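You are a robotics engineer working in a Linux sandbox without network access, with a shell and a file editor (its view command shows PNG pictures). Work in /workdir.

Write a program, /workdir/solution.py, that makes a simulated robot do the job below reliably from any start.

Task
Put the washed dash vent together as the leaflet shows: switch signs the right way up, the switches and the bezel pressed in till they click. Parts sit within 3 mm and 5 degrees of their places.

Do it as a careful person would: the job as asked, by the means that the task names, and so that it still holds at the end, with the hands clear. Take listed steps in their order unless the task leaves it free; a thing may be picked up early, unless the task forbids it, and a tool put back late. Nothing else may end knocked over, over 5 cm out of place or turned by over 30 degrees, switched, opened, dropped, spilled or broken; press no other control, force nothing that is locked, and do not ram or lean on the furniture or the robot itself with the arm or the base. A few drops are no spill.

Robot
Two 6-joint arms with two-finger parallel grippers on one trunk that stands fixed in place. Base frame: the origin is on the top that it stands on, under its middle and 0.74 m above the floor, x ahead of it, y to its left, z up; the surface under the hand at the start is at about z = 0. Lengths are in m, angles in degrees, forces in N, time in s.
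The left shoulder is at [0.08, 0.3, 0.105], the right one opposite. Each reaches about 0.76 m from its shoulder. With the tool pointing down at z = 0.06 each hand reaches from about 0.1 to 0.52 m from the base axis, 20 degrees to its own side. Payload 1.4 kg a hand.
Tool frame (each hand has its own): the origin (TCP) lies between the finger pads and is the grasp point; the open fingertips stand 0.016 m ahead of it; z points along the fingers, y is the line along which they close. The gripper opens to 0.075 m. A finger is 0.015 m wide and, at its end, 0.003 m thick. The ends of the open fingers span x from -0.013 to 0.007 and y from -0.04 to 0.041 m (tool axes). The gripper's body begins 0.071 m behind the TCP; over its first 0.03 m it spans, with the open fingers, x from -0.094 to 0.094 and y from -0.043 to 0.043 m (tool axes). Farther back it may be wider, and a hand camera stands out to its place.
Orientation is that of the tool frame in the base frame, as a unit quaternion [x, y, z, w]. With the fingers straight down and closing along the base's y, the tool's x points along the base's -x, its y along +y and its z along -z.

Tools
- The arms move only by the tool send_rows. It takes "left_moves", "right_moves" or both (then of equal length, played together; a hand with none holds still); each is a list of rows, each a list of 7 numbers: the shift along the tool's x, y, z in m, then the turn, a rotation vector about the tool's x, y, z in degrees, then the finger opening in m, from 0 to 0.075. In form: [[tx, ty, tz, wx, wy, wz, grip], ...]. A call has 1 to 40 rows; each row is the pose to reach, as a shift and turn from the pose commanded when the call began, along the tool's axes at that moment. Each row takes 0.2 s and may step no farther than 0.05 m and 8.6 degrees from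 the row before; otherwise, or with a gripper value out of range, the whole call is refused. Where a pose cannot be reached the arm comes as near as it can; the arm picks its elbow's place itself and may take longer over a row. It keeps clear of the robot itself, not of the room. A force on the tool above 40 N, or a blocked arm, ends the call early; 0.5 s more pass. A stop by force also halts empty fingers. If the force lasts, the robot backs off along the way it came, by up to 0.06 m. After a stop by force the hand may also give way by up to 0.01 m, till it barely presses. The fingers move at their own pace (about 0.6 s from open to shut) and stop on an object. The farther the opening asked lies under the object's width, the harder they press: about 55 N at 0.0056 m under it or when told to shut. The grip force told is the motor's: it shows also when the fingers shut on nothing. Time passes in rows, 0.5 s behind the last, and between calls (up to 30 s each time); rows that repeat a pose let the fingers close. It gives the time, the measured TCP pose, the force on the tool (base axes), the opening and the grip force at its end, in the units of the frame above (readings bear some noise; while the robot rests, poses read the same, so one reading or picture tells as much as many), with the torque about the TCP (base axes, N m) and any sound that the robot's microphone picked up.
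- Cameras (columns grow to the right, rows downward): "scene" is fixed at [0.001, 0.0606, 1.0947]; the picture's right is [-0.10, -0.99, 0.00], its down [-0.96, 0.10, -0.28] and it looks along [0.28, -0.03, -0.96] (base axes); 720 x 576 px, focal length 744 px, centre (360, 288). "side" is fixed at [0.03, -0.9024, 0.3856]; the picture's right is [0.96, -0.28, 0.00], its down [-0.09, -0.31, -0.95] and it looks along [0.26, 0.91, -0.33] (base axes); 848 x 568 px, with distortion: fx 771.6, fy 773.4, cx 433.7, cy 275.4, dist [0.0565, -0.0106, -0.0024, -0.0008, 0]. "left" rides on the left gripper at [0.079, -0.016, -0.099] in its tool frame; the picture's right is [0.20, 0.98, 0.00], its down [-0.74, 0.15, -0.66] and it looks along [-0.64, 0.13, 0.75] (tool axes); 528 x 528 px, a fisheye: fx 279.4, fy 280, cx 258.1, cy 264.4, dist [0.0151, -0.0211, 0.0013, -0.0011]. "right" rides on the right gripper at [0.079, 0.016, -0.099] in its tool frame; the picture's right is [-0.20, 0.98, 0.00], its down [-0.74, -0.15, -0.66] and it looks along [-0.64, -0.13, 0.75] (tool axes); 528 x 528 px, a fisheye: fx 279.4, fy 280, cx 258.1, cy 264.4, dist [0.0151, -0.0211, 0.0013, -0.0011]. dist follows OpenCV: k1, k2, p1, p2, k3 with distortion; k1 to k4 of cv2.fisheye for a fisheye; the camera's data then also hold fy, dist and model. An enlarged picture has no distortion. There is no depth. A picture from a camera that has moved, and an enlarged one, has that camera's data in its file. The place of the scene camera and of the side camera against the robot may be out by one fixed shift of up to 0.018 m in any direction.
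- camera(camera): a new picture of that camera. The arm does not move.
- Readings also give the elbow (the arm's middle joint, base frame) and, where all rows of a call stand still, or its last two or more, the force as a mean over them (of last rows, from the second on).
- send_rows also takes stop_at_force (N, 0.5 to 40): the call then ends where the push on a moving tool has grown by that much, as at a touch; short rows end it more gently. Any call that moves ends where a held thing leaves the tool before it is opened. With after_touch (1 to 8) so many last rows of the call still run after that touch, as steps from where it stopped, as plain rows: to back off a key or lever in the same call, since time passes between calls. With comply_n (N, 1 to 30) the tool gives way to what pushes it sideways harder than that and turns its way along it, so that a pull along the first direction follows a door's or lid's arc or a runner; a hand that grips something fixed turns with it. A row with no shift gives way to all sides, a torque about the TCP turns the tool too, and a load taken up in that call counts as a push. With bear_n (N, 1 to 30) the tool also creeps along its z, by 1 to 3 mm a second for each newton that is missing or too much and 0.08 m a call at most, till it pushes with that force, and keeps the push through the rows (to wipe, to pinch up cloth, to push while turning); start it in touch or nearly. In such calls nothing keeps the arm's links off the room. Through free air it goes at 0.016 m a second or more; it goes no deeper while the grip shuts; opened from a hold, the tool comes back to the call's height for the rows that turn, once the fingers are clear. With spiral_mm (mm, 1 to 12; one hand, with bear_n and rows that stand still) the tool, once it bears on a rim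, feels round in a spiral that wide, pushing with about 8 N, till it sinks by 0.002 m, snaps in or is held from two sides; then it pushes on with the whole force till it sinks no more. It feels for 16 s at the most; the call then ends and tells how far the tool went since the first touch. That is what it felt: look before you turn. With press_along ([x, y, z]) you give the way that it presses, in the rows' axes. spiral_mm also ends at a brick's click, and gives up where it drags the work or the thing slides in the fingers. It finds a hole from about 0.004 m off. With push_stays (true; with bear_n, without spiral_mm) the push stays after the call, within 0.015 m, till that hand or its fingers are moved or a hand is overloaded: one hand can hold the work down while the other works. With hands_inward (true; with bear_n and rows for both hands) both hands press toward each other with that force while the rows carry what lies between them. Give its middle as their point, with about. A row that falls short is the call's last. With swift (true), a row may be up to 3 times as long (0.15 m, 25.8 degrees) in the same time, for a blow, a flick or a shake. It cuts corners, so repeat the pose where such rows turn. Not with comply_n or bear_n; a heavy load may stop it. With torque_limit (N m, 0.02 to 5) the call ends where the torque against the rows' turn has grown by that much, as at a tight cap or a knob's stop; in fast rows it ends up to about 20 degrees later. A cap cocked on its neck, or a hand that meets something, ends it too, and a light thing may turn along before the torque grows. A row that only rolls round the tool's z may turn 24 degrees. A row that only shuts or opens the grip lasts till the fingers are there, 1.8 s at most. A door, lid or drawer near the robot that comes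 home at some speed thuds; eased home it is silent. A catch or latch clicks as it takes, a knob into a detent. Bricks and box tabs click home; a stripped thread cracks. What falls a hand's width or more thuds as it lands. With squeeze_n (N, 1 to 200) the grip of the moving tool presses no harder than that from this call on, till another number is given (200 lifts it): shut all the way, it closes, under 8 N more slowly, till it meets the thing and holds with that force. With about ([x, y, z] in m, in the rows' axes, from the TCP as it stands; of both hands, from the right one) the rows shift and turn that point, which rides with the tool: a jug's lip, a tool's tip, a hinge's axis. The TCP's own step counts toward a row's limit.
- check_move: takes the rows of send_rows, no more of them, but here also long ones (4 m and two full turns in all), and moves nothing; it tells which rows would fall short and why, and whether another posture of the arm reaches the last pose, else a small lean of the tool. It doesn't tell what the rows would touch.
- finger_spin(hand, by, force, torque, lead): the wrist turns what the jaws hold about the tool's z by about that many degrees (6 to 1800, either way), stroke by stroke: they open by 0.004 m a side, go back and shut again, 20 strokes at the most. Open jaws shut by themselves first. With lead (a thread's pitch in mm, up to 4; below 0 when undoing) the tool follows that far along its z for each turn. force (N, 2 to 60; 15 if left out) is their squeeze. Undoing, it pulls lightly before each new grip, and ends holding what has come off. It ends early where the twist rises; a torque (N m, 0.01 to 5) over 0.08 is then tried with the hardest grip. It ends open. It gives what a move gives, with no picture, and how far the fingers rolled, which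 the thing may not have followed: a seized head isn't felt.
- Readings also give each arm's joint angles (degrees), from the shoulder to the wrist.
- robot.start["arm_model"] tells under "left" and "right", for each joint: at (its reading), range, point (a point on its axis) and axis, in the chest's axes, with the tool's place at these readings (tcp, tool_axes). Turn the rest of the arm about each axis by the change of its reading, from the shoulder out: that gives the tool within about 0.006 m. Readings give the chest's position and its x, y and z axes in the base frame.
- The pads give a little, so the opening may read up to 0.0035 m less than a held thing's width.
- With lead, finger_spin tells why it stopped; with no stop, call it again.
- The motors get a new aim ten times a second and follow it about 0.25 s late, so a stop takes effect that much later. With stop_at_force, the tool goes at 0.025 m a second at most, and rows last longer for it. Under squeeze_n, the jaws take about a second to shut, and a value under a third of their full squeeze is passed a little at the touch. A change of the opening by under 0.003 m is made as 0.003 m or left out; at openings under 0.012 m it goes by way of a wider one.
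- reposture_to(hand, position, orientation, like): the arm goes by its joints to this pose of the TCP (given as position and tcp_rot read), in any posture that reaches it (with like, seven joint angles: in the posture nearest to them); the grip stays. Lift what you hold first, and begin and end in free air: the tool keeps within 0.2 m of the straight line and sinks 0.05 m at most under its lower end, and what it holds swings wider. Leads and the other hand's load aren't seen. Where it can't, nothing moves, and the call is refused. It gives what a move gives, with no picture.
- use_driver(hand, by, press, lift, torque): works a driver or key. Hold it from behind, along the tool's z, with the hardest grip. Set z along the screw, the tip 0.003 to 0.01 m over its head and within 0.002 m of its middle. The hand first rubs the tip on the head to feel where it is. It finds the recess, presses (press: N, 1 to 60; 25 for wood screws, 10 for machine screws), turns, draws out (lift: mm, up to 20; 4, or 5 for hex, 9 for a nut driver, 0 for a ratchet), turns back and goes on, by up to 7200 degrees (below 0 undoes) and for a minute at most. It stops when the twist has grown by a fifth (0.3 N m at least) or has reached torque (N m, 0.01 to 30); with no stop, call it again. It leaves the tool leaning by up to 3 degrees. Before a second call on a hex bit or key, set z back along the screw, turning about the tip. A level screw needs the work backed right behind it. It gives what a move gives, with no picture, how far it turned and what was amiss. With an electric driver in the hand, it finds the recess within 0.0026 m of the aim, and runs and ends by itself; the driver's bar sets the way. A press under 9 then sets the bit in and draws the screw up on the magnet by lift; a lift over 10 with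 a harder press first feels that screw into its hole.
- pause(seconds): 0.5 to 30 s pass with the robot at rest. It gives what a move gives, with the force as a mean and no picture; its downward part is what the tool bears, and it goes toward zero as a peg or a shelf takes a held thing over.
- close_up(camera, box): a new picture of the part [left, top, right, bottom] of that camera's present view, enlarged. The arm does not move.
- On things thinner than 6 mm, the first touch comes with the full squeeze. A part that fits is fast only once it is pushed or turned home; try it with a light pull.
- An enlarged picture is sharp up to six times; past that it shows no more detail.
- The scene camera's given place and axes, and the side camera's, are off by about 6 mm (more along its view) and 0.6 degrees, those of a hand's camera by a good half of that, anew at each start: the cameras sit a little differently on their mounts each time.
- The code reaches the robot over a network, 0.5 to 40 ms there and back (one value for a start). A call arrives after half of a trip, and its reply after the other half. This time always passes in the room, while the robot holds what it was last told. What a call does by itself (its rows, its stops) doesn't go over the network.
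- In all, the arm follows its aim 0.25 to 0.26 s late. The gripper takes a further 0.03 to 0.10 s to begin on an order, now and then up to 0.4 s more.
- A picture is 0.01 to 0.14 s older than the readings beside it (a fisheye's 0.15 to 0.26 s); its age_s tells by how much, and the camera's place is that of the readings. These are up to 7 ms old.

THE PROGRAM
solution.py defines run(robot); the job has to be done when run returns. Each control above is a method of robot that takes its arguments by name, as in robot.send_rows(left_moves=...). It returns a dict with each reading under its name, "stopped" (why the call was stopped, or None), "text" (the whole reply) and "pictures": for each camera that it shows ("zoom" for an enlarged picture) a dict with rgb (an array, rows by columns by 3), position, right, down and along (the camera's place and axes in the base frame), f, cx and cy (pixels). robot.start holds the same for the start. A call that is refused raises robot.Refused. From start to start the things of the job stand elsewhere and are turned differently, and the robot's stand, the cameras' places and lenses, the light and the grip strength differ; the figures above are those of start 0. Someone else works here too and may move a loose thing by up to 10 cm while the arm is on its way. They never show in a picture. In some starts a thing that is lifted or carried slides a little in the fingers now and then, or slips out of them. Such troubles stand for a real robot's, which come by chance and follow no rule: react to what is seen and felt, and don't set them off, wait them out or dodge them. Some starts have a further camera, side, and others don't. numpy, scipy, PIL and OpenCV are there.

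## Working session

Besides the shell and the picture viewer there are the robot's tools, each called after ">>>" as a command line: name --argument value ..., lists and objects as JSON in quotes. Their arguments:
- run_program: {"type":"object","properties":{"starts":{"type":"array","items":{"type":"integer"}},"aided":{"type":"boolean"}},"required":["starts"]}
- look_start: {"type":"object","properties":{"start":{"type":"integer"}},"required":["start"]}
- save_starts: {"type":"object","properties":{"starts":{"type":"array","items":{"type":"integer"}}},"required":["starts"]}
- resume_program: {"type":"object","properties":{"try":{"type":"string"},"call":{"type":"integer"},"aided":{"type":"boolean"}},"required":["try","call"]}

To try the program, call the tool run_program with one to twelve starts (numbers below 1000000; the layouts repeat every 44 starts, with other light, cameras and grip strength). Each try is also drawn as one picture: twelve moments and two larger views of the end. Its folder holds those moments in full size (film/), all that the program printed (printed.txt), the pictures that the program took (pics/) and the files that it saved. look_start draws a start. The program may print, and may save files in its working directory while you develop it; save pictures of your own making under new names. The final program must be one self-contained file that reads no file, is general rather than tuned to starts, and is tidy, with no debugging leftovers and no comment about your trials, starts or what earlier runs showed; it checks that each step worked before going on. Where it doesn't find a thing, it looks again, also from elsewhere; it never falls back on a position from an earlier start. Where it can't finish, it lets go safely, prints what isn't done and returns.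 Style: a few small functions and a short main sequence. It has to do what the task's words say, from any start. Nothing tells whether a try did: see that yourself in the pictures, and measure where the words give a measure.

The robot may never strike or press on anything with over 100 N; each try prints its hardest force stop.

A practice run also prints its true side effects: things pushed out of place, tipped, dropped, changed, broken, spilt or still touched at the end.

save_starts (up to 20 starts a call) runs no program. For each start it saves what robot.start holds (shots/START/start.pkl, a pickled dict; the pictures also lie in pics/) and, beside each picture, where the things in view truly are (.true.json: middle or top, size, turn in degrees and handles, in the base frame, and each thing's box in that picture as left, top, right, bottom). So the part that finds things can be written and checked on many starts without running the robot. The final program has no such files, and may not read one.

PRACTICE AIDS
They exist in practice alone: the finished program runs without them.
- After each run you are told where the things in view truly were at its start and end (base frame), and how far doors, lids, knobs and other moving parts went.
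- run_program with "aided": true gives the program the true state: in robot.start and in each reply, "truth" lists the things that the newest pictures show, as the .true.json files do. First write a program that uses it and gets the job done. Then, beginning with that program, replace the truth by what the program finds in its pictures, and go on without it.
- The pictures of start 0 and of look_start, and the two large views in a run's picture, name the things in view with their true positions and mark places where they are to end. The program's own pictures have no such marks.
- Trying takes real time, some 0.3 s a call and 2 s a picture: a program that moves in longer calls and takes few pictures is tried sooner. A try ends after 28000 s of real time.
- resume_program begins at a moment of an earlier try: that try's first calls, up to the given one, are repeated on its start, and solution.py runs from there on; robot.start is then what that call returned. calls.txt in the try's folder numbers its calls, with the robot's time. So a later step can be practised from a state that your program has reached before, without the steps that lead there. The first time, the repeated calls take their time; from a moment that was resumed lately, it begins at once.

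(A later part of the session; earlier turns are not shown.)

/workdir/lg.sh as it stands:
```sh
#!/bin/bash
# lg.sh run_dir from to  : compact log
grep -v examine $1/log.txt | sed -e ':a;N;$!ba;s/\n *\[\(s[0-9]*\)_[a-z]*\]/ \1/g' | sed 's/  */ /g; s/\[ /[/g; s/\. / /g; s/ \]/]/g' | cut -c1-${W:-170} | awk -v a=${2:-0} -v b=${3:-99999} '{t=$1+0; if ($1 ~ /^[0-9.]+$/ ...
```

View /workdir/v/a.png

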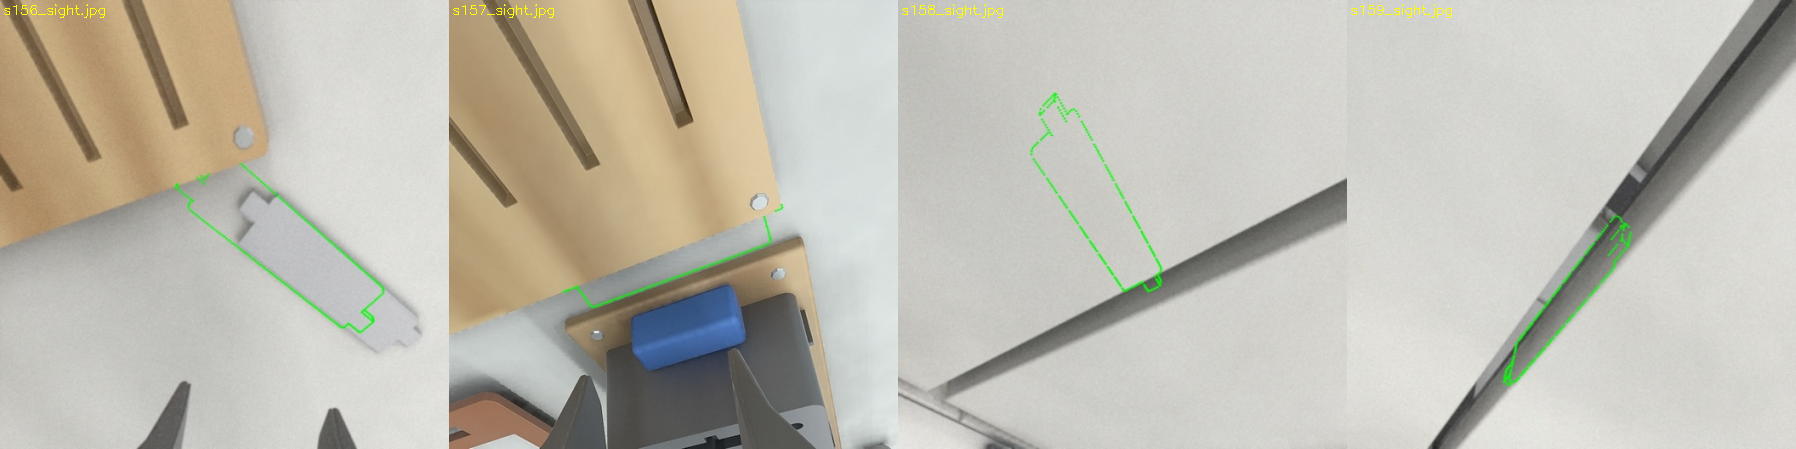

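```bash
cd /workdir && W=180 ./lg.sh runs/063_start120 36 900 | grep -v "reach \[\|register\|across\|aim off\|^[0-9.]* hold\|survey" | head -150
```

```text
 67.4 SETBACK Setback('the left arm fell short (None)') [('come_to', 1696), ('visit', 1400), ('go', 1389), ('travel', 873)]
 68.9 pick short vane left [2 -275 27.] width 4.0 tool z [-0 -3.4 -9.4] (0, 0)
 84.5 locate wider 0.31 0.88
 84.5 locate left 0.88 0.80 500 [46.8 -14.6 24.4 2.1 4.5 -0.8]
 84.5 sight any 0.22 0.17 first 0.23 0.19
 84.5 sight short vane 0.23 0.19 102 [6.5 1.1 2.4 -1.9 -3 -1.9] TRUE [1 -274 15.] err [7.9 0.7 2.9] tilt 11/3 yaw -90 s001
 84.5 SETBACK Setback('the short vane is not where it was') [('advance', 1925), ('pick', 1712), ('come_to', 1697), ('sight', 1551)]
 102.5 plan short vane cost 11.0 first 3.0
 102.5 pick short vane right [34 -275 27.] width 4.0 tool z [0 6.4 -7.7] (0, 0)
 136.9 locate right 0.93 0.89 500 [2.7 2.3 -3.1 -0.5 0.9 0.2]
 136.9 sight short vane 0.92 0.86 149 [-0.1 -0 0.1 -1 0.4 0.1] TRUE [34 -275 16.] err [0.1 -0.1 -0.4] tilt 0/1 yaw -90 s002
 140.8 sight short vane 0.93 0.85 151 [1 -0.8 0.4 -0.2 0.5 -0.2] TRUE [34 -275 16.] err [1.1 -1 0] tilt 0/1 yaw -90 s003
 144.8 closed 3.1 of 4.0
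 147.2 hold 0.85 0.73 172 [0.1 0.4 0.5 -1 -0.2 -0.7] op 3.1 TRUE [34 -275 64.] err [-0.2 -0.9 -0.4] tilt 1/1 yaw -90 s004
 147.2 plan short vane cost 8.2 first 0.0
 147.2 hand over short vane from right
 151.6 locate right 0.96 0.95 500 [-0.7 1.8 -0.1 -0.4 -0.2 -0.3]
 151.6 hold 0.83 0.75 169 [0.1 -0.2 0 1.2 0.1 1.3] op 3.1 TRUE [-8 -108 173.] err [0.3 -0.1 0] tilt 33/33 yaw -70 s005
 159.3 locate wider 0.29 0.80
 159.3 locate left 0.80 0.72 500 [-28.3 1.2 16.5 -0.6 -2.2 -0.5]
 159.3 sight short vane 0.72 0.64 205 [4.3 -6.1 -0.9 -1.6 0.2 -1] TRUE [-8 -108 173.] err [4.9 -6.2 -0.7] tilt 33/34 yaw -70 s006
 164.4 sight short vane 0.81 0.69 217 [-0.4 0.5 -1 1.2 -0.3 0.2] TRUE [-8 -108 174.] err [4.2 -5.7 -2.9] tilt 33/33 yaw -70 s007
 169.0 closed 3.1 of 4.0
 179.0 hold 0.78 0.68 147 [0.6 0.4 -1.5 0.3 -0.2 0.6] op 3.1 TRUE [-7 -107 174.] err [2.8 -5.1 -2.5] tilt 33/33 yaw -70 s008
 179.0 seat short vane left [0 86 78.] tool z [6.5 0.1 -7.6]
 182.6 locate left 0.80 0.78 500 [0.8 -1.5 -2.2 0.3 -0.4 -0.1]
 190.9 locate right 0.88 0.87 500 [-0 0.2 0.4 0.1 0.1 0.2]
 190.9 watcher (array([88.5, -119.6, 252.2]), array([29.5, 43.6, 63.2, 61.4, 36.1, 58.7]))
 190.9 hold 0.74 0.60 147 [-0 0.2 -0.1 0.1 -0.1 -0.4] op 3.1 TRUE [-5 81 100.] err [4 0.2 -1.4] tilt 1/0 yaw 0 s009
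 201.1 hold 0.72 0.63 149 [0.2 -0.3 0.2 -0.5 -0.5 -0.2] op 3.1 TRUE [0 85 85.] err [-0.1 0.4 -0.4] tilt 0/0 yaw 0 s011
 203.7 hold 0.80 0.73 64 [-0 0.1 -0 0 -0 -0.2] op 3.1 TRUE [-1 86 63.] err [-0.2 0.4 -0.6] tilt 0/0 yaw 0 s013
 225.4 locate left 0.87 0.84 500 [-5.5 1 -3.6 -1.1 -0.2 0.5]
 225.4 inspect short vane seat 0.62 0.33 198 [-0.1 0.3 -0.3 5.5 0 -0] TRUE [0 86 31.] err [0 0 0.3] tilt 0/0 yaw 0 s015
 225.4 done short vane [0 86.] real 371
 225.4 state 1679
 225.4 plan short vane cost 5.4 first 4.7
 225.4 pick short vane left [66 -275 27.] width 4.0 tool z [2 -3.4 -9.2] (-12, 0)
 238.8 locate wider 0.38 0.91
 238.8 locate left 0.91 0.89 500 [-5.4 6 -19.1 -1.6 -1.2 0.2]
 238.8 sight short vane 0.80 0.70 179 [-0.4 0.4 -0.1 -0 1.1 -0.2] TRUE [66 -275 16.] err [-0.4 0.2 -0.6] tilt 0/1 yaw -90 s016
 244.7 sight short vane 0.89 0.71 136 [1.1 0.1 -1 -0.3 -0.3 0.1] TRUE [66 -275 16.] err [0.8 0.3 -1.6] tilt 0/0 yaw -90 s017
 249.3 closed 3.1 of 4.0
 252.0 hold wider 0.87 0.62 131 first 0.86 0.51
 252.0 hold 0.86 0.51 125 [0.1 0.2 -0.2 -0.4 1.5 0.2] op 3.1 TRUE [67 -278 63.] err [1.6 0.5 -1] tilt 12/12 yaw -90 s018
 252.0 seat short vane left [0 48 78.] tool z [3.8 -0.1 -9.3]
 256.1 locate left 0.81 0.79 500 [3.4 -1.3 3.3 0.1 0.8 0.2]
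 263.3 locate right 0.87 0.84 500 [-1.1 -0.4 -0.8 -0 -0 0.2]
 263.3 watcher (array([97.1, -161.8, 240.2]), array([23.6, 24.1, 100.9, 51.2, 35.3, 93.2]))
 263.3 hold 0.78 0.67 127 [-0 0.2 -0.1 0.6 0.1 -0.4] op 3.1 TRUE [0 40 91.] err [-0.2 0.6 -1] tilt 1/1 yaw -1 s019
 273.3 hold 0.80 0.64 125 [0.1 -0.1 0 0.3 -0.3 -0.1] op 3.1 TRUE [-1 46 85.] err [0.3 0.7 -0.8] tilt 0/0 yaw 0 s021
 275.9 hold 0.77 0.71 102 [-0 0.2 -0 0.1 -0.1 -0.2] op 3.1 TRUE [0 48 65.] err [0.2 0.8 -0.8] tilt 0/0 yaw 0 s023
 295.9 locate left 0.89 0.87 500 [-2.2 0.9 0.7 -0.1 -0.2 -0]
 295.9 inspect short vane seat 0.75 0.50 208 [0.3 0.4 -0.3 -1.6 -0.4 -0.1] TRUE [0 48 31.] err [0 0 0.3] tilt 0/0 yaw 0 s025
 295.9 done short vane [0 48.] real 462
 295.9 state 2050
 295.9 pick short vane left [-30 -275 27.] width 4.0 tool z [-0 -3.4 -9.4] (0, 0)
 317.1 locate left 0.89 0.86 500 [0.3 2.8 -0.5 -0.3 0.1 -0.1]
 317.1 sight short vane 0.76 0.74 178 [-0.7 -0 -0.4 3.4 -0.1 0.1] TRUE [-30 -275 16.] err [-0 -0 -0.8] tilt 0/3 yaw -90 s026
 320.8 sight short vane 0.68 0.60 176 [1.3 -1.3 1.5 4.4 -0.3 -1] TRUE [-30 -275 16.] err [2.2 -1.4 0.8] tilt 0/7 yaw -90 s027
 325.3 closed 3.1 of 4.0
 327.8 hold 0.86 0.54 119 [0.4 -0.1 0.8 -0.4 -1.6 0.5] op 3.1 TRUE [-28 -280 63.] err [0.6 -0.2 0.6] tilt 1/2 yaw -91 s028
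 327.8 seat short vane left [0 -48 78.] tool z [3.2 -0.1 -9.5]
 332.8 locate left 0.82 0.79 500 [0.7 0.1 -1 -0.1 0 0.2]
 339.1 locate right 0.85 0.84 500 [-0.4 0.3 -0.1 -0.1 -0 -0.1]
 339.1 watcher (array([96.6, -259.4, 238.9]), array([8.5, 24.3, 101.8, 71.4, 36.6, 67.7]))
 339.1 hold 0.78 0.72 120 [0.1 0.2 -0 0.6 0.2 -0.2] op 3.1 TRUE [0 -56 95.] err [0.7 -0.2 0.5] tilt 2/0 yaw -1 s029
 347.9 hold 0.79 0.69 122 [0.1 0.1 -0 0.1 -0.4 -0.4] op 3.1 TRUE [-1 -48 85.] err [0.3 -0.2 0.4] tilt 0/0 yaw 0 s031
 350.6 hold 0.79 0.71 87 [-0 0 0 0.2 -0.1 -0.1] op 3.1 TRUE [-1 -48 64.] err [0.5 -0.3 -0.2] tilt 0/0 yaw 0 s033
 369.3 locate left 0.90 0.89 500 [-1.3 0.1 -0.3 -0.1 -0.1 0.1]
 369.3 inspect short vane seat 0.61 0.32 206 [-0.2 0 -0.1 1.2 -0.2 -0.3] TRUE [-1 -48 31.] err [1 0 0.3] tilt 0/0 yaw 0 s035
 369.3 done short vane [0 -48.] real 600
 369.3 state 2886
 371.7 locate left 0.86 0.81 500 [1.5 -0.3 0.2 0.1 0.1 -0.1]
 371.7 sight any 0.70 0.18 first 0.61 0.19
 371.7 sight short vane 0.70 0.18 108 [-5.7 -0.7 -2.7 0.6 7.5 -179.2] TRUE [-1 -48 31.] err [123.8 -15.2 -21.8] tilt 0/1 yaw 0 s036
 371.7 SETBACK Setback('the short vane is not where it was') [('persist', 1988), ('install', 1955), ('advance', 1918), ('sight', 1551)]
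 403.3 locate left 0.92 0.90 500 [-0.4 -0.7 0.4 0.1 -0.1 -0.1]
 403.3 sight any 0.99 0.30 first 0.62 0.20
 403.3 sight short vane 0.99 0.30 73 [-15.3 -0.2 -24 -0.7 119.7 134] TRUE [0 86 31.] err [119.5 -17.7 -32.2] tilt 0/87 yaw 0 s037
 403.3 awkward inf
 403.3 plan short vane cost inf first inf
 403.3 SETBACK Setback('no grip gets the short vane to its place') [('install', 1955), ('advance', 1921), ('next_step', 1911), ('plan', 1144)]
 435.4 locate left 0.90 0.88 500 [0.1 1.1 0.3 -0.2 -0.1 -0.2]
 435.4 sight any 0.96 0.19 first 0.59 0.23
 435.4 sight short vane 0.96 0.19 43 [-4.6 4.5 -6.1 4.7 0.8 0.5] TRUE [0 86 31.] err [118.5 -13.5 -24.8] tilt 0/0 yaw 0 s038
 435.4 SETBACK Setback('the short vane is not where it was') [('persist', 1988), ('install', 1955), ('advance', 1918), ('sight', 1551)]
 468.6 locate left 0.80 0.74 500 [0.6 -1.3 1 0.3 0.2 -0.1]
 468.6 sight any 0.89 0.03 first 0.32 0.15
 468.6 sight short vane 0.89 0.03 65 [-15.5 0.7 -36.3 86.8 -2.9 0.4] TRUE [0 86 31.] err [163.9 191.1 -32.9] tilt 0/86 yaw 0 s039
 468.6 SETBACK Setback('the short vane is not where it was') [('persist', 1988), ('install', 1955), ('advance', 1918), ('sight', 1551)]
 477.5 pick short vane right [-30 -275 27.] width 4.0 tool z [0 3.4 -9.4] (0, 0)
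 520.9 locate right 0.94 0.91 500 [0.4 -0.1 -0.2 0.1 0.1 -0]
 520.9 sight any 0.76 0.48 first 0.58 0.33
 520.9 sight short vane 0.76 0.48 193 [-4.8 -5.6 15.7 10.2 10.5 178.8] TRUE [1 -274 15.] err [-34.4 -7.9 16.4] tilt 11/9 yaw -90 s040
 524.1 sight short vane 0.76 0.55 201 [-1.4 0.1 0.7 -1.9 1.3 -0.1] TRUE [1 -274 15.] err [-35.4 -8 17.2] tilt 11/11 yaw -90 s041
 526.8 closed 0.0 of 4.0
 527.8 SETBACK Setback('the right hand missed the short vane') [('install', 1955), ('advance', 1925), ('pick', 1713), ('close_on', 1663)]
 534.7 locate right 0.82 0.76 500 [0 0.4 -0 -0 0 -0]
 534.7 sight any 0.68 0.08 first 0.35 0.16
 534.7 sight short vane 0.68 0.08 132 [3.3 -0.8 -32.7 98.7 -6.1 6.8] TRUE [1 -274 15.] err [-45.3 -7.2 -4.2] tilt 11/90 yaw -90 s042
 534.7 SETBACK Setback('the short vane is not where it was') [('persist', 1988), ('install', 1955), ('advance', 1918), ('sight', 1551)]
 570.2 locate right 0.93 0.89 500 [-1.4 -0.4 -0.2 0.2 -0 -0.2]
 570.2 sight any 0.96 0.39 first 0.93 0.34
 570.2 sight short vane 0.96 0.39 69 [-23.5 -0.2 -0.7 -0.3 -179.7 0.9] TRUE [-1 -48 31.] err [121.2 -18.8 -28.7] tilt 0/90 yaw 0 s043
 570.2 awkward 21.6
 570.2 plan short vane cost 30.2 first 21.6
 570.2 pick short vane right [108.7 -67.3 2.2] width 23.0 tool z [-0.1 3.6 -9.3] (0, 0)
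 575.4 locate right 0.90 0.82 500 [0.9 0.5 -0.3 -0.1 0.2 -0]
 575.4 sight short vane 0.94 0.53 150 [-0.5 1.3 -1.2 2.4 -0.4 -0.6] TRUE [-1 -48 31.] err [120.7 -17.4 -29.8] tilt 0/87 yaw 0 s044
 579.5 sight short vane 0.71 0.32 149 [-1 -1.1 2 -1.5 0 0.2] TRUE [-1 -48 31.] err [119.8 -18.5 -25.1] tilt 0/89 yaw 0 s045
 584.8 closed 17.4 of 23.0
 585.8 SETBACK Setback('the right hand missed the short vane') [('install', 1955), ('advance', 1925), ('pick', 1713), ('close_on', 1663)]
 592.0 locate right 0.91 0.89 500 [-0.7 1 0.3 -0.1 -0.1 -0.1]
 592.0 sight any 0.83 0.26 first 0.94 0.15
 592.0 sight short vane 0.94 0.15 73 [10.9 -3.3 0 -0.1 -1.8 0.2] TRUE [-1 -48 31.] err [130.7 -21.4 -27.7] tilt 0/89 yaw 0 s046
 592.0 SETBACK Setback('the short vane is not where it was') [('persist', 1988), ('install', 1955), ('advance', 1918), ('sight', 1551)]
 635.7 locate left 0.82 0.80 500 [0.9 0.3 -0.3 -0.1 0.1 0]
 635.7 sight any 0.67 0.58 first 0.69 0.44
 635.7 sight short vane 0.67 0.58 189 [-6.3 -1.8 -2.4 0.7 3.9 0.7] TRUE [0 86 31.] err [-21.8 183.8 -9.8] tilt 0/0 yaw 0 s047
 635.7 pick short vane left [-21.8 269.8 32.7] width 4.0 tool z [0 3.4 -9.4] (0, 0)
 649.5 locate left 0.87 0.83 497 [0.6 0.8 -0.3 -0.1 0 0.1]
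 649.5 sight any 0.76 0.35 first 0.73 0.46
 649.5 sight short vane 0.73 0.46 159 [2.1 1.9 -0 -0.6 1 0.3] TRUE [0 86 31.] err [-19.5 185.4 -9.8] tilt 0/1 yaw 0 s048
 654.1 sight short vane 0.69 0.49 185 [0.8 -0.2 0.1 -0.1 0.8 0.2] TRUE [0 86 31.] err [-18.7 185 -9.7] tilt 0/2 yaw 0 s049
 658.7 closed 3.1 of 4.0
 661.4 hold wider 0.52 0.35 43 first 0.57 0.44
 661.4 hold 0.57 0.44 116 [-0.4 -0.5 0.7 0.9 0.9 -1] op 3.1 TRUE [0 86 31.] err [-18.9 184.8 30.2] tilt 0/2 yaw 0 s050
 661.4 seat short vane left [0 -86 78.] tool z [3.5 0.2 -9.4]
 666.1 locate left 0.82 0.78 500 [-0.4 -0.5 -0.5 0 -0.1 0.1]
 672.0 locate right 0.84 0.83 500 [0.2 -0.3 -0.3 -0 0.1 0.2]
 672.0 watcher (array([19.6, -307.8, 247.9]), array([2.3, 10.2, 113.7, 54.7, 35.3, 47]))
 672.0 hold 0.75 0.52 117 [0 0.1 0.2 -0.7 0.6 0.4] op 3.1 TRUE [-1 -48 31.] err [3 -32.9 63.1] tilt 0/0 yaw 0 s051
 681.0 hold 0.74 0.51 118 [-0 -0 0.1 -0.1 0.1 0.1] op 3.1 TRUE [-1 -48 31.] err [0.7 -37.1 53.3] tilt 0/0 yaw 0 s053
 683.4 hold 0.72 0.61 110 [0.2 -0.1 0.1 -0.1 0.3 0.1] op 3.1 TRUE [-1 -48 31.] err [0.4 -38.5 39] tilt 0/0 yaw 0 s055
 701.5 locate left 0.89 0.87 500 [-1 -0.7 0.1 0.1 -0.1 0.1]
 701.5 inspect short vane seat 0.38 0.37 206 [-0.1 -0.3 0.2 -1.2 0.6 0.6] TRUE [-1 -48 31.] err [1 -38 0.3] tilt 0/0 yaw 0 s057
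 701.5 astray 0.71 0.53 270 [-1.2 4.9 43.3 -1.5 -0.3 177.4] TRUE [-1 -48 31.] err [0 -33 43.6] tilt 0/1 yaw 0 s058
 718.8 locate right 0.93 0.92 500 [-0.5 -0.1 0.5 -0 -0 -0.2]
 718.8 inspect short vane seat 0.27 0.23 176 [-0.5 0.1 0.2 0.4 0.3 0] TRUE [-1 -48 31.] err [1 -38 0.3] tilt 0/0 yaw 0 s059
 718.8 astray 0.62 0.60 260 [4.6 -6.8 38.4 26.5 -12.5 -2.7] TRUE [-1 -48 31.] err [8.1 -39.7 40.1] tilt 0/29 yaw 0 s060
 718.8 pick short vane right [4.6 -92.8 81.2] width 4.0 tool z [5.4 1.8 -8.2] (-12, 0)
 746.0 locate right 0.92 0.90 500 [-0.8 -0.2 0.3 0 -0.1 -0]
 746.0 sight short vane 0.53 0.21 230 [-0.5 -7.9 11.9 3.8 1.6 5] TRUE [-1 -48 31.] err [7.2 -47 52.3] tilt 0/32 yaw 0 s061
 748.7 sight short vane 0.48 0.34 264 [-0.6 5 -2.3 0.2 0.5 -2.2] TRUE [-1 -48 31.] err [6.5 -41.9 50] tilt 0/32 yaw 0 s062
 751.5 closed 0.0 of 4.0
 752.4 SETBACK Setback('the right hand missed the short vane') [('install', 1955), ('advance', 1925), ('pick', 1713), ('close_on', 1663)]
 760.1 locate right 0.95 0.94 500 [-0.6 0.9 0.3 -0.2 -0.1 -0.2]
 760.1 inspect short vane seat 0.53 0.50 229 [-0.1 -0.3 -0.2 -5.6 0.2 0] TRUE [-1 -48 31.] err [1 -38 0.3] tilt 0/0 yaw 0 s063
 760.1 astray 0.84 0.58 256 [0.1 2.3 32.7 25.8 -26.2 -5.6] TRUE [-1 -48 31.] err [6.3 -31.1 35.3] tilt 0/36 yaw 0 s064
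 760.1 pick short vane left [0.1 -83.7 75.5] width 4.0 tool z [7.3 1.5 -6.7] (-12, 0)
```

```bash
cd /workdir && cat src/i_survey.py src/d_vision.py
```

```text
# ---------------------------------------------------------------- finding the parts

MAP = np.stack(np.meshgrid(np.arange(-340, 480, 2.0), np.arange(-630, 630, 2.0), 12, indexing="ij"), axis=-1)[:, :, 0]
ON_TOP = (abs(MAP[..., :2]) < (50, 147)).all(axis=-1)
MAP[ON_TOP, 2] = TOP + 6
TINTS = np.array([[1 / 3, 1, 0], [1 / 3, -1, 1], [1 / 3, 0, -1]], np.float32)
GREYS = np.array([(0, 0, 0), (-1, 0, 0)])
LIKELY, CERTAIN = 0.3, 0.65    # scores of a part's fit


def map_cell(points):
    return np.round((points - MAP[0, 0])[..., :2] / 2).astype(np.int32)


class SceneCamera:
    """The fixed camera. It finds its own pose in the work frame from the housing and the racks."""

    def __init__(self, robot):
        self.robot = robot
        self.take(Picture(robot.start["pictures"]["scene"]))

    def take(self, picture):
        guesses = [inv(picture.pose) @ shift(x, y) for x in (220, 300) for y in range(-200, 201, 80)]
        self.wide, self.fit = picture, search_edges(picture, FIXTURES, guesses, 0.065 * picture.focal[0],
                                                    spread(100, 100, 15, 1, 1, 3), scale=2, tries=6)

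    def eye(self):
        return inv(self.fit.frame)

    def look(self, points=None):
        if points is not None:
            return enlarged(self.robot, "scene", self.wide, place(self.fit.frame, points))
        self.take(Picture(self.robot.camera(camera="scene")["pictures"]["scene"]))
        return self.wide

    def base(self):
        """The pose of the robot's base in the work frame."""
        return upright(self.eye() @ inv(self.wide.pose))

    def leaflet(self):
        """The pose of the leaflet's stand in the work frame."""
        guesses = [self.fit.frame @ shift(260, y, 2) @ turn(z=yaw) @ LEANING for y in (-30, 90) for yaw in range(-16, 17, 4)]
        return upright(self.eye() @ search_edges(self.wide, LEAFLET, guesses, 60, spread(50, 80, 50, 10, 5, 10), scale=2, tries=6).frame)


class Overview:
    """A camera's whole view as a map of the table, in tints against the table's own."""

    def __init__(self, camera):
        picture = camera.look()
        self.camera, self.zooms, self.back = camera, [], inv(camera.eye())
        self.open, self.level = None, None
        points = place(self.back, MAP)
        tints = np.log(picture.sample(picture.project(points))) @ TINTS
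        self.shown = picture.inside(picture.project(points)) & (points[..., 2] > 50)
        near = tints[self.shown & (norm(MAP[..., :2] / (1, 2), axis=-1) < 300)]
        self.table = np.median(near[near[:, 0] >= np.median(near[:, 0])], axis=0)
        self.tints = tints - self.table
        levels = np.clip(self.tints * 50 + 150, 0, 255).astype(np.uint8)
        self.odd = np.minimum(norm(levels - cv2.medianBlur(levels, 13).astype(np.float32), axis=-1) / 8, 1) ** 2

    def keep_to(self, region, bodies):
        """Narrows the search to what shows of a level region of the map among these convex bodies."""
        self.open, self.level = (self.shown & region).astype(np.uint8), MAP[region][0, 2]
        self.hide(bodies)

    def hide(self, bodies):
        eye = inv(self.back)[:3, 3]
        for corners in bodies:
            shadow = eye + (corners - eye) * (eye[2] - self.level) / np.maximum(eye[2] - corners[:, 2:], 10)
            cv2.fillConvexPoly(self.open, cv2.convexHull(map_cell(shadow)[:, ::-1].copy()), 0)

    def spots(self, kind):
        """The places of a kind's tint, the likeliest first."""
        likely = kind.matches(self.tints) * self.open * (self.odd if kind.matches(GREYS).any() else 1)
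        likely = cv2.GaussianBlur(likely.astype(np.float32), (0, 0), norm(np.ptp(kind.shape.solids[0].corners, axis=0)[:2]) / 7)
        peaks = np.argwhere((likely == cv2.dilate(likely, np.ones((21, 21)))) & (likely > 0.02))
        return [MAP[tuple(peak)] * (1, 1, 0) for peak in sorted(peaks, key=lambda peak: -likely[tuple(peak)])]

    def zoom(self, points):
        """An enlarged picture that shows these points, and not too small."""
        for picture in self.zooms:
            pixels = picture.project(place(self.back, points))
            if picture.inside(pixels).all() and np.ptp(pixels, axis=0).max() > picture.size.max() / 5:
                return picture
        self.zooms.append(self.camera.look(points))
        return self.zooms[-1]

    def examine(self, kind, guesses, reach, others, bare=0.5):
        """The part that fits best within reach mm of the guesses, scored by its edges and by whether that share of it shows its tint."""
        points = place(guesses, kind.shape.corners).reshape(-1, 3)
        picture = self.zoom(around(points, (8, 8, 0)))
        doubt = level_doubt(self.back, reach, reach, 1.2, 6, 6, 8)
        reach *= picture.focal[0] / norm(place(self.back, points.mean(axis=0)))
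        fit = search_edges(picture, kind.shape, self.back @ guesses, reach, doubt,
                           [(shape, self.back @ frame) for shape, frame in others], tries=6)
        corners = kind.shape.solids[0].corners
        skin = picture.project(place(fit.frame, 0.75 * corners + 0.25 * corners.mean(axis=0)))
        tinted = kind.matches(np.log(picture.sample(skin[None])) @ TINTS - self.table).mean()
        part = Part(kind, inv(self.back) @ fit.frame)
        part.score = fit.score * min(1, tinted / bare) * min(1, fit.count / len(kind.shape.points) / 0.15)
        note("   examine", kind.name, part.frame[:3, 3], "support %.2f %.2f tint %.2f count %.2f" % (fit.support, fit.least, tinted, fit.count / len(kind.shape.points)))
        return part

    def find(self, kind, count, known, trust):
        """Up to that many more parts of a kind: in the racks, and then wherever its tint shows.

        trust lowers the score of a find that is in doubt.
        """
        others, found = [(FIXTURES, np.eye(4))] + [(part.shape, part.frame) for part in known], []
        for home in kind.homes:
            if self.open[tuple(map_cell(home[:3, 3]))]:
                part = self.examine(kind, home @ EITHER_WAY, 1, others, 0.2)
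                part.frame = min(home @ EITHER_WAY, key=lambda frame: norm(gap(frame, part.frame)))
                part.score, part.sighted = 2 * part.score, True
                found = distinct(found + [trust(part)], known)
        for spot in self.spots(kind)[:count + 6]:
            if sum(part.score > CERTAIN for part in found) < count:
                part = self.examine(kind, lying_at(kind, spot), kind.leeway, others)
                found = distinct(found + [trust(part)], known)
        for part in found[:count]:
            self.hide([place(part.frame, solid.corners) for solid in part.shape.solids if kind is not FRONT])
        return found[:count]


def lying_at(kind, spot):
    """The poses in which a part may lie at a place."""
    height = max([plate.top for plate in HOUSING.solids + RACKS.solids if plate.under(spot[None])], default=0)
    return (shift(*spot[:2], height) @ kind.yaws[:, None] @ kind.rests).reshape(-1, 4, 4)


def distinct(found, known):
    """The likely parts, best first, without those that lie in a better or a known one."""
    kept = []
    for part in sorted(found, key=lambda part: -part.score):
        if part.score > LIKELY and not any(other.holds(part.middle()) for other in known + kept):
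            kept.append(part)
    return kept

# ---------------------------------------------------------------- pictures and edge fitting

ROUGH = 0.12    # how far a shape's edges may lie from the true ones


class Picture:
    """A picture with its lens. pose is the camera's, as the robot tells it."""

    def __init__(self, data):
        self.rgb = np.ascontiguousarray(data["rgb"][:, :, :3])
        self.pose = pose(np.array(data["position"]) * 1000, Rotation.from_matrix(
            np.array([data["right"], data["down"], data["along"]]).T).as_matrix())
        self.focal = np.array([data["f"], data.get("fy", data["f"])])
        self.centre = np.array([data["cx"], data["cy"]]) - 0.5
        self.size = np.array(self.rgb.shape[1::-1])
        self.fisheye = list(data["dist"]) if data.get("model") == "fisheye" else None
        self.tones = cv2.GaussianBlur(self.rgb.astype(np.float32) + 25, (0, 0), 0.7)
        self.blocked, self.maps = np.zeros(self.rgb.shape[:2], np.uint8), {}

    def project(self, points):
        """Pixels of points that are given in the camera's frame."""
        across, depth = points[..., :2], points[..., 2:]
        if self.fisheye is None:
            return self.centre + self.focal * across / np.maximum(depth, 1.0)
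        radius = norm(across, axis=-1, keepdims=True) + 1e-9
        angle = np.arctan2(radius, depth)
        bent = angle * (1 + sum(k * angle ** (2 * i + 2) for i, k in enumerate(self.fisheye)))
        return self.centre + self.focal * across * bent / radius

    def inside(self, pixels, margin=3):
        within = ((pixels > margin) & (pixels < self.size - 1 - margin)).all(axis=-1)
        if self.fisheye is not None:
            within &= norm(pixels - self.centre, axis=-1) < self.focal[0] * 1.05
        column, row = np.moveaxis(np.clip(pixels, 0, self.size - 1).astype(int), -1, 0)
        return within & (self.blocked[row, column] == 0)

    def block(self, corners, margin):
        """Marks the pixels that a convex body hides; its corners are in the camera's frame, the margin in mm."""
        parts = np.linspace(0, 1, 6)[:, None, None, None]
        points = (corners[:, None] * parts + corners[None] * (1 - parts)).reshape(-1, 3)
        outline = cv2.convexHull(np.clip(self.project(points), -5000, 5000).round().astype(np.int32))
        cv2.fillConvexPoly(self.blocked, outline, 1)
        cv2.polylines(self.blocked, [outline], True, 1, int(2 * margin * self.focal[0] / norm(corners.mean(axis=0))) + 3)

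    def sample(self, pixels, image=None):
        pixels = pixels.astype(np.float32)
        return cv2.remap(self.tones if image is None else image, pixels[..., 0], pixels[..., 1],
                         cv2.INTER_LINEAR, borderMode=cv2.BORDER_REPLICATE)

    def edges_of(self, shape, frame, others=(), most=500):
        """Those edge points of a shape that show, with their pixels and the normals there.

        frame is the shape's pose in the camera's frame; others are (shape, frame) that may hide it.
        """
        seen = shape.showing(inv(frame)[:3, 3])
        points = place(frame, shape.points[seen])
        pixels = self.project(points)
        along = self.project(points + shape.along[seen] @ frame[:3, :3].T * 0.1) - pixels
        keep = self.inside(pixels) & (points[:, 2] > 10) & (norm(along, axis=1) > 0.02 * self.focal[0] / norm(points, axis=1))
        for other, other_frame in others:
            back = inv(other_frame)
            keep[keep] = ~other.hides(place(back, points[keep]), back[:3, 3])
        keep = np.flatnonzero(keep)
        keep = keep[np.linspace(0, len(keep) - 1, min(most, len(keep))).astype(int)]
        return seen[keep], pixels[keep], unit(along[keep])[:, ::-1] * (1, -1)

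    def crossings(self, pixels, normals, reach):
        """Offsets and strengths (0 to 1) of the picture's edges along each normal."""
        steps = np.arange(-reach - 2, reach + 3)
        line = pixels[:, None] + steps[None, :, None] * normals[:, None]
        beside = (normals[:, ::-1] * (1, -1))[:, None] * 1.2
        tones = self.sample(line) + self.sample(line + beside) + self.sample(line - beside)
        slope = norm(tones[:, 2:] - tones[:, :-2], axis=2) / 2
        before, here, after = slope[:, :-2], slope[:, 1:-1], slope[:, 2:]
        peak = (here > before) & (here >= after)
        offsets = steps[2:-2] + 0.5 * (before - after) / np.where(peak, before - 2 * here + after, -1)
        contrast = here / norm(tones[:, 2:-2], axis=2)
        return offsets, np.where(peak, contrast ** 2 / (contrast ** 2 + 0.015 ** 2), 0)


def enlarged(robot, camera, wide, points):
    """A new picture of that part of a camera's view which holds these points of its frame."""
    pixels = np.clip(wide.project(points), 0, wide.size)
    share = np.clip(((pixels.max(axis=0) - pixels.min(axis=0)) / wide.size).max(), 1 / 6, 0.62 if wide.fisheye else 1)
    size = share * wide.size
    corner = np.clip((pixels.max(axis=0) + pixels.min(axis=0) - size) / 2, 0, wide.size - size)
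    return Picture(robot.close_up(camera=camera, box=[int(v) for v in (*corner, *(corner + size))])["pictures"]["zoom"])


class Fit:
    """A shape's pose in the camera's frame and how sure it is.

    support is the share of its edges that were found; least is that share in the worst direction.
    """

    def __init__(self, frame, support=0.0, least=0.0, count=0, knowledge=np.zeros((6, 6))):
        self.frame, self.support, self.least, self.count, self.knowledge = frame, support, least, count, knowledge
        self.score = (support + least) / 2 * min(1, count / 50)


def best(finds):
    return max(finds, key=lambda find: find.score)


def level_doubt(back, *sizes):
    """A guess's doubt with these sizes along the axes of the work frame, which the camera sees at back."""
    return lambda guess: told_in(pose(axes=(inv(back) @ guess)[:3, :3]), spread(*sizes))


def fit_edges(picture, shape, guess, doubt, others=(), reaches=(8, 4, 2), start=None):
    """Moves a shape from its guessed pose until its edges lie on those of the picture.

    doubt is the covariance of the guess, as shifts and turns in the shape's axes, or a function that gives it.
    """
    prior, frame = inv(doubt(guess) if callable(doubt) else doubt), guess if start is None else start
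    for reach in reaches:
        seen, pixels, normals = picture.edges_of(shape, frame, others)
        if len(seen) < 12:
            return Fit(frame)
        offsets, strengths = picture.crossings(pixels, normals, reach + 1)
        nudged = picture.project(place(frame @ twist(0.01 * np.eye(6)), shape.points[seen]))
        moved = ((nudged - pixels) * normals).sum(axis=2).T / 0.01
        off, step = gap(guess, frame), np.zeros(6)
        rough = ROUGH * picture.focal[0] / norm(place(frame, shape.points[seen]), axis=1).mean()
        for width in np.hypot(np.geomspace(reach * 0.6, max(reach * 0.2, 0.6), 6), rough):
            errors = offsets - (moved @ step)[:, None]
            votes = strengths * np.exp(-0.5 * (errors / width) ** 2)
            chosen = np.arange(len(votes)), votes.argmax(axis=1)
            weights = votes[chosen] / (width ** 2 * max(1.0, len(seen) / 25))
            knowledge = moved.T @ (moved * weights[:, None])
            step += np.linalg.solve(knowledge + prior, moved.T @ (weights * errors[chosen]) - prior @ (off + step))
        frame = frame @ twist(step)
    found = (strengths * np.exp(-0.5 * errors ** 2 / (1 + rough ** 2))).max(axis=1)
    shares = np.linalg.eigvals(np.linalg.solve(normals.T @ normals + np.eye(2), normals.T @ (normals * found[:, None])))
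    return Fit(frame, found.mean(), shares.real.min(), len(seen), knowledge)


def edge_maps(picture, scale):
    """For eight directions, how strong an edge of the shrunk picture is at or beside each pixel."""
    if scale not in picture.maps:
        small = cv2.resize(np.log(picture.tones), None, fx=1 / scale, fy=1 / scale, interpolation=cv2.INTER_AREA)
        across, down = (cv2.Sobel(small, cv2.CV_32F, *order) / 8 for order in ((1, 0), (0, 1)))
        whole = (across ** 2 + down ** 2).mean(axis=2) + 1e-9
        maps = []
        for angle in np.arange(8) * np.pi / 8:
            part = ((across * np.cos(angle) + down * np.sin(angle)) ** 2).mean(axis=2)
            strength = (part / whole) ** 3 * part / (part + 0.02 ** 2)
            maps.append(cv2.GaussianBlur(strength, (0, 0), 0.8) - 0.5 * cv2.GaussianBlur(strength, (0, 0), 4))
        picture.maps[scale] = np.array(maps, np.float32)
    return picture.maps[scale]


def slide_over(picture, shape, guess, reach, others, scale):
    """Slides a shape's edges over the picture by up to reach pixels; gives the best (score, pose) pairs."""
    seen, pixels, normals = picture.edges_of(shape, guess, others, most=160)
    if len(seen) < 12:
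        return []
    span = int(np.ceil(reach / scale))
    maps = np.pad(edge_maps(picture, scale), ((0, 0), (span + 1, span + 1), (span + 1, span + 1)))
    directions = np.round(np.arctan2(normals[:, 1], normals[:, 0]) / np.pi * 8).astype(int) % 8
    scores = sum(maps[direction, row + 1:row + 2 * span + 2, column + 1:column + 2 * span + 2] for direction, (column, row)
                 in zip(directions, np.round((pixels + 0.5) / scale - 0.5).astype(int))) / len(seen)
    rows, columns = np.nonzero(scores == cv2.dilate(scores, np.ones((5, 5))))
    middle, found = place(guess, shape.points[seen].mean(axis=0)), []
    slope = np.array([picture.project(middle + step) - picture.project(middle) for step in np.eye(3)[:2]]).T
    for peak in np.argsort(-scores[rows, columns])[:3]:
        moved = np.linalg.solve(slope, (np.array([columns[peak], rows[peak]]) - span) * scale)
        found.append((scores[rows[peak], columns[peak]], shift(*moved) @ guess))
    return found


def search_edges(picture, shape, guesses, reach, doubt, others=(), scale=3, tries=4, possible=None):
    """The best fit of a shape near any of the guessed poses, which may be off by reach pixels."""
    found = [(score, frame, guess) for guess in guesses
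             for score, frame in slide_over(picture, shape, guess, reach, others, scale)]
    found.sort(key=lambda item: -item[0])
    fits = [fit_edges(picture, shape, guess, doubt, others, (3 * scale, 2 * scale, 3, 2), frame) for _, frame, guess in found[:tries]]
    return best([*filter(possible, fits), Fit(guesses[0])])


def search_widely(picture, shape, guess, doubt, others):
    """The best fit of a shape among many poses that are drawn with this covariance, round the best one so far."""
    fit, chance = Fit(guess), np.random.default_rng(0)
    for share in (2, 0.5, 1):
        guesses = fit.frame @ twist(chance.multivariate_normal(np.zeros(6), share * doubt, 120))
        fit = best([fit, search_edges(picture, shape, guesses, 24, spread(30, 30, 20, 6, 6, 6), others, 2, 12)])
        if fit.support > 0.78:
            break
    return fit
```

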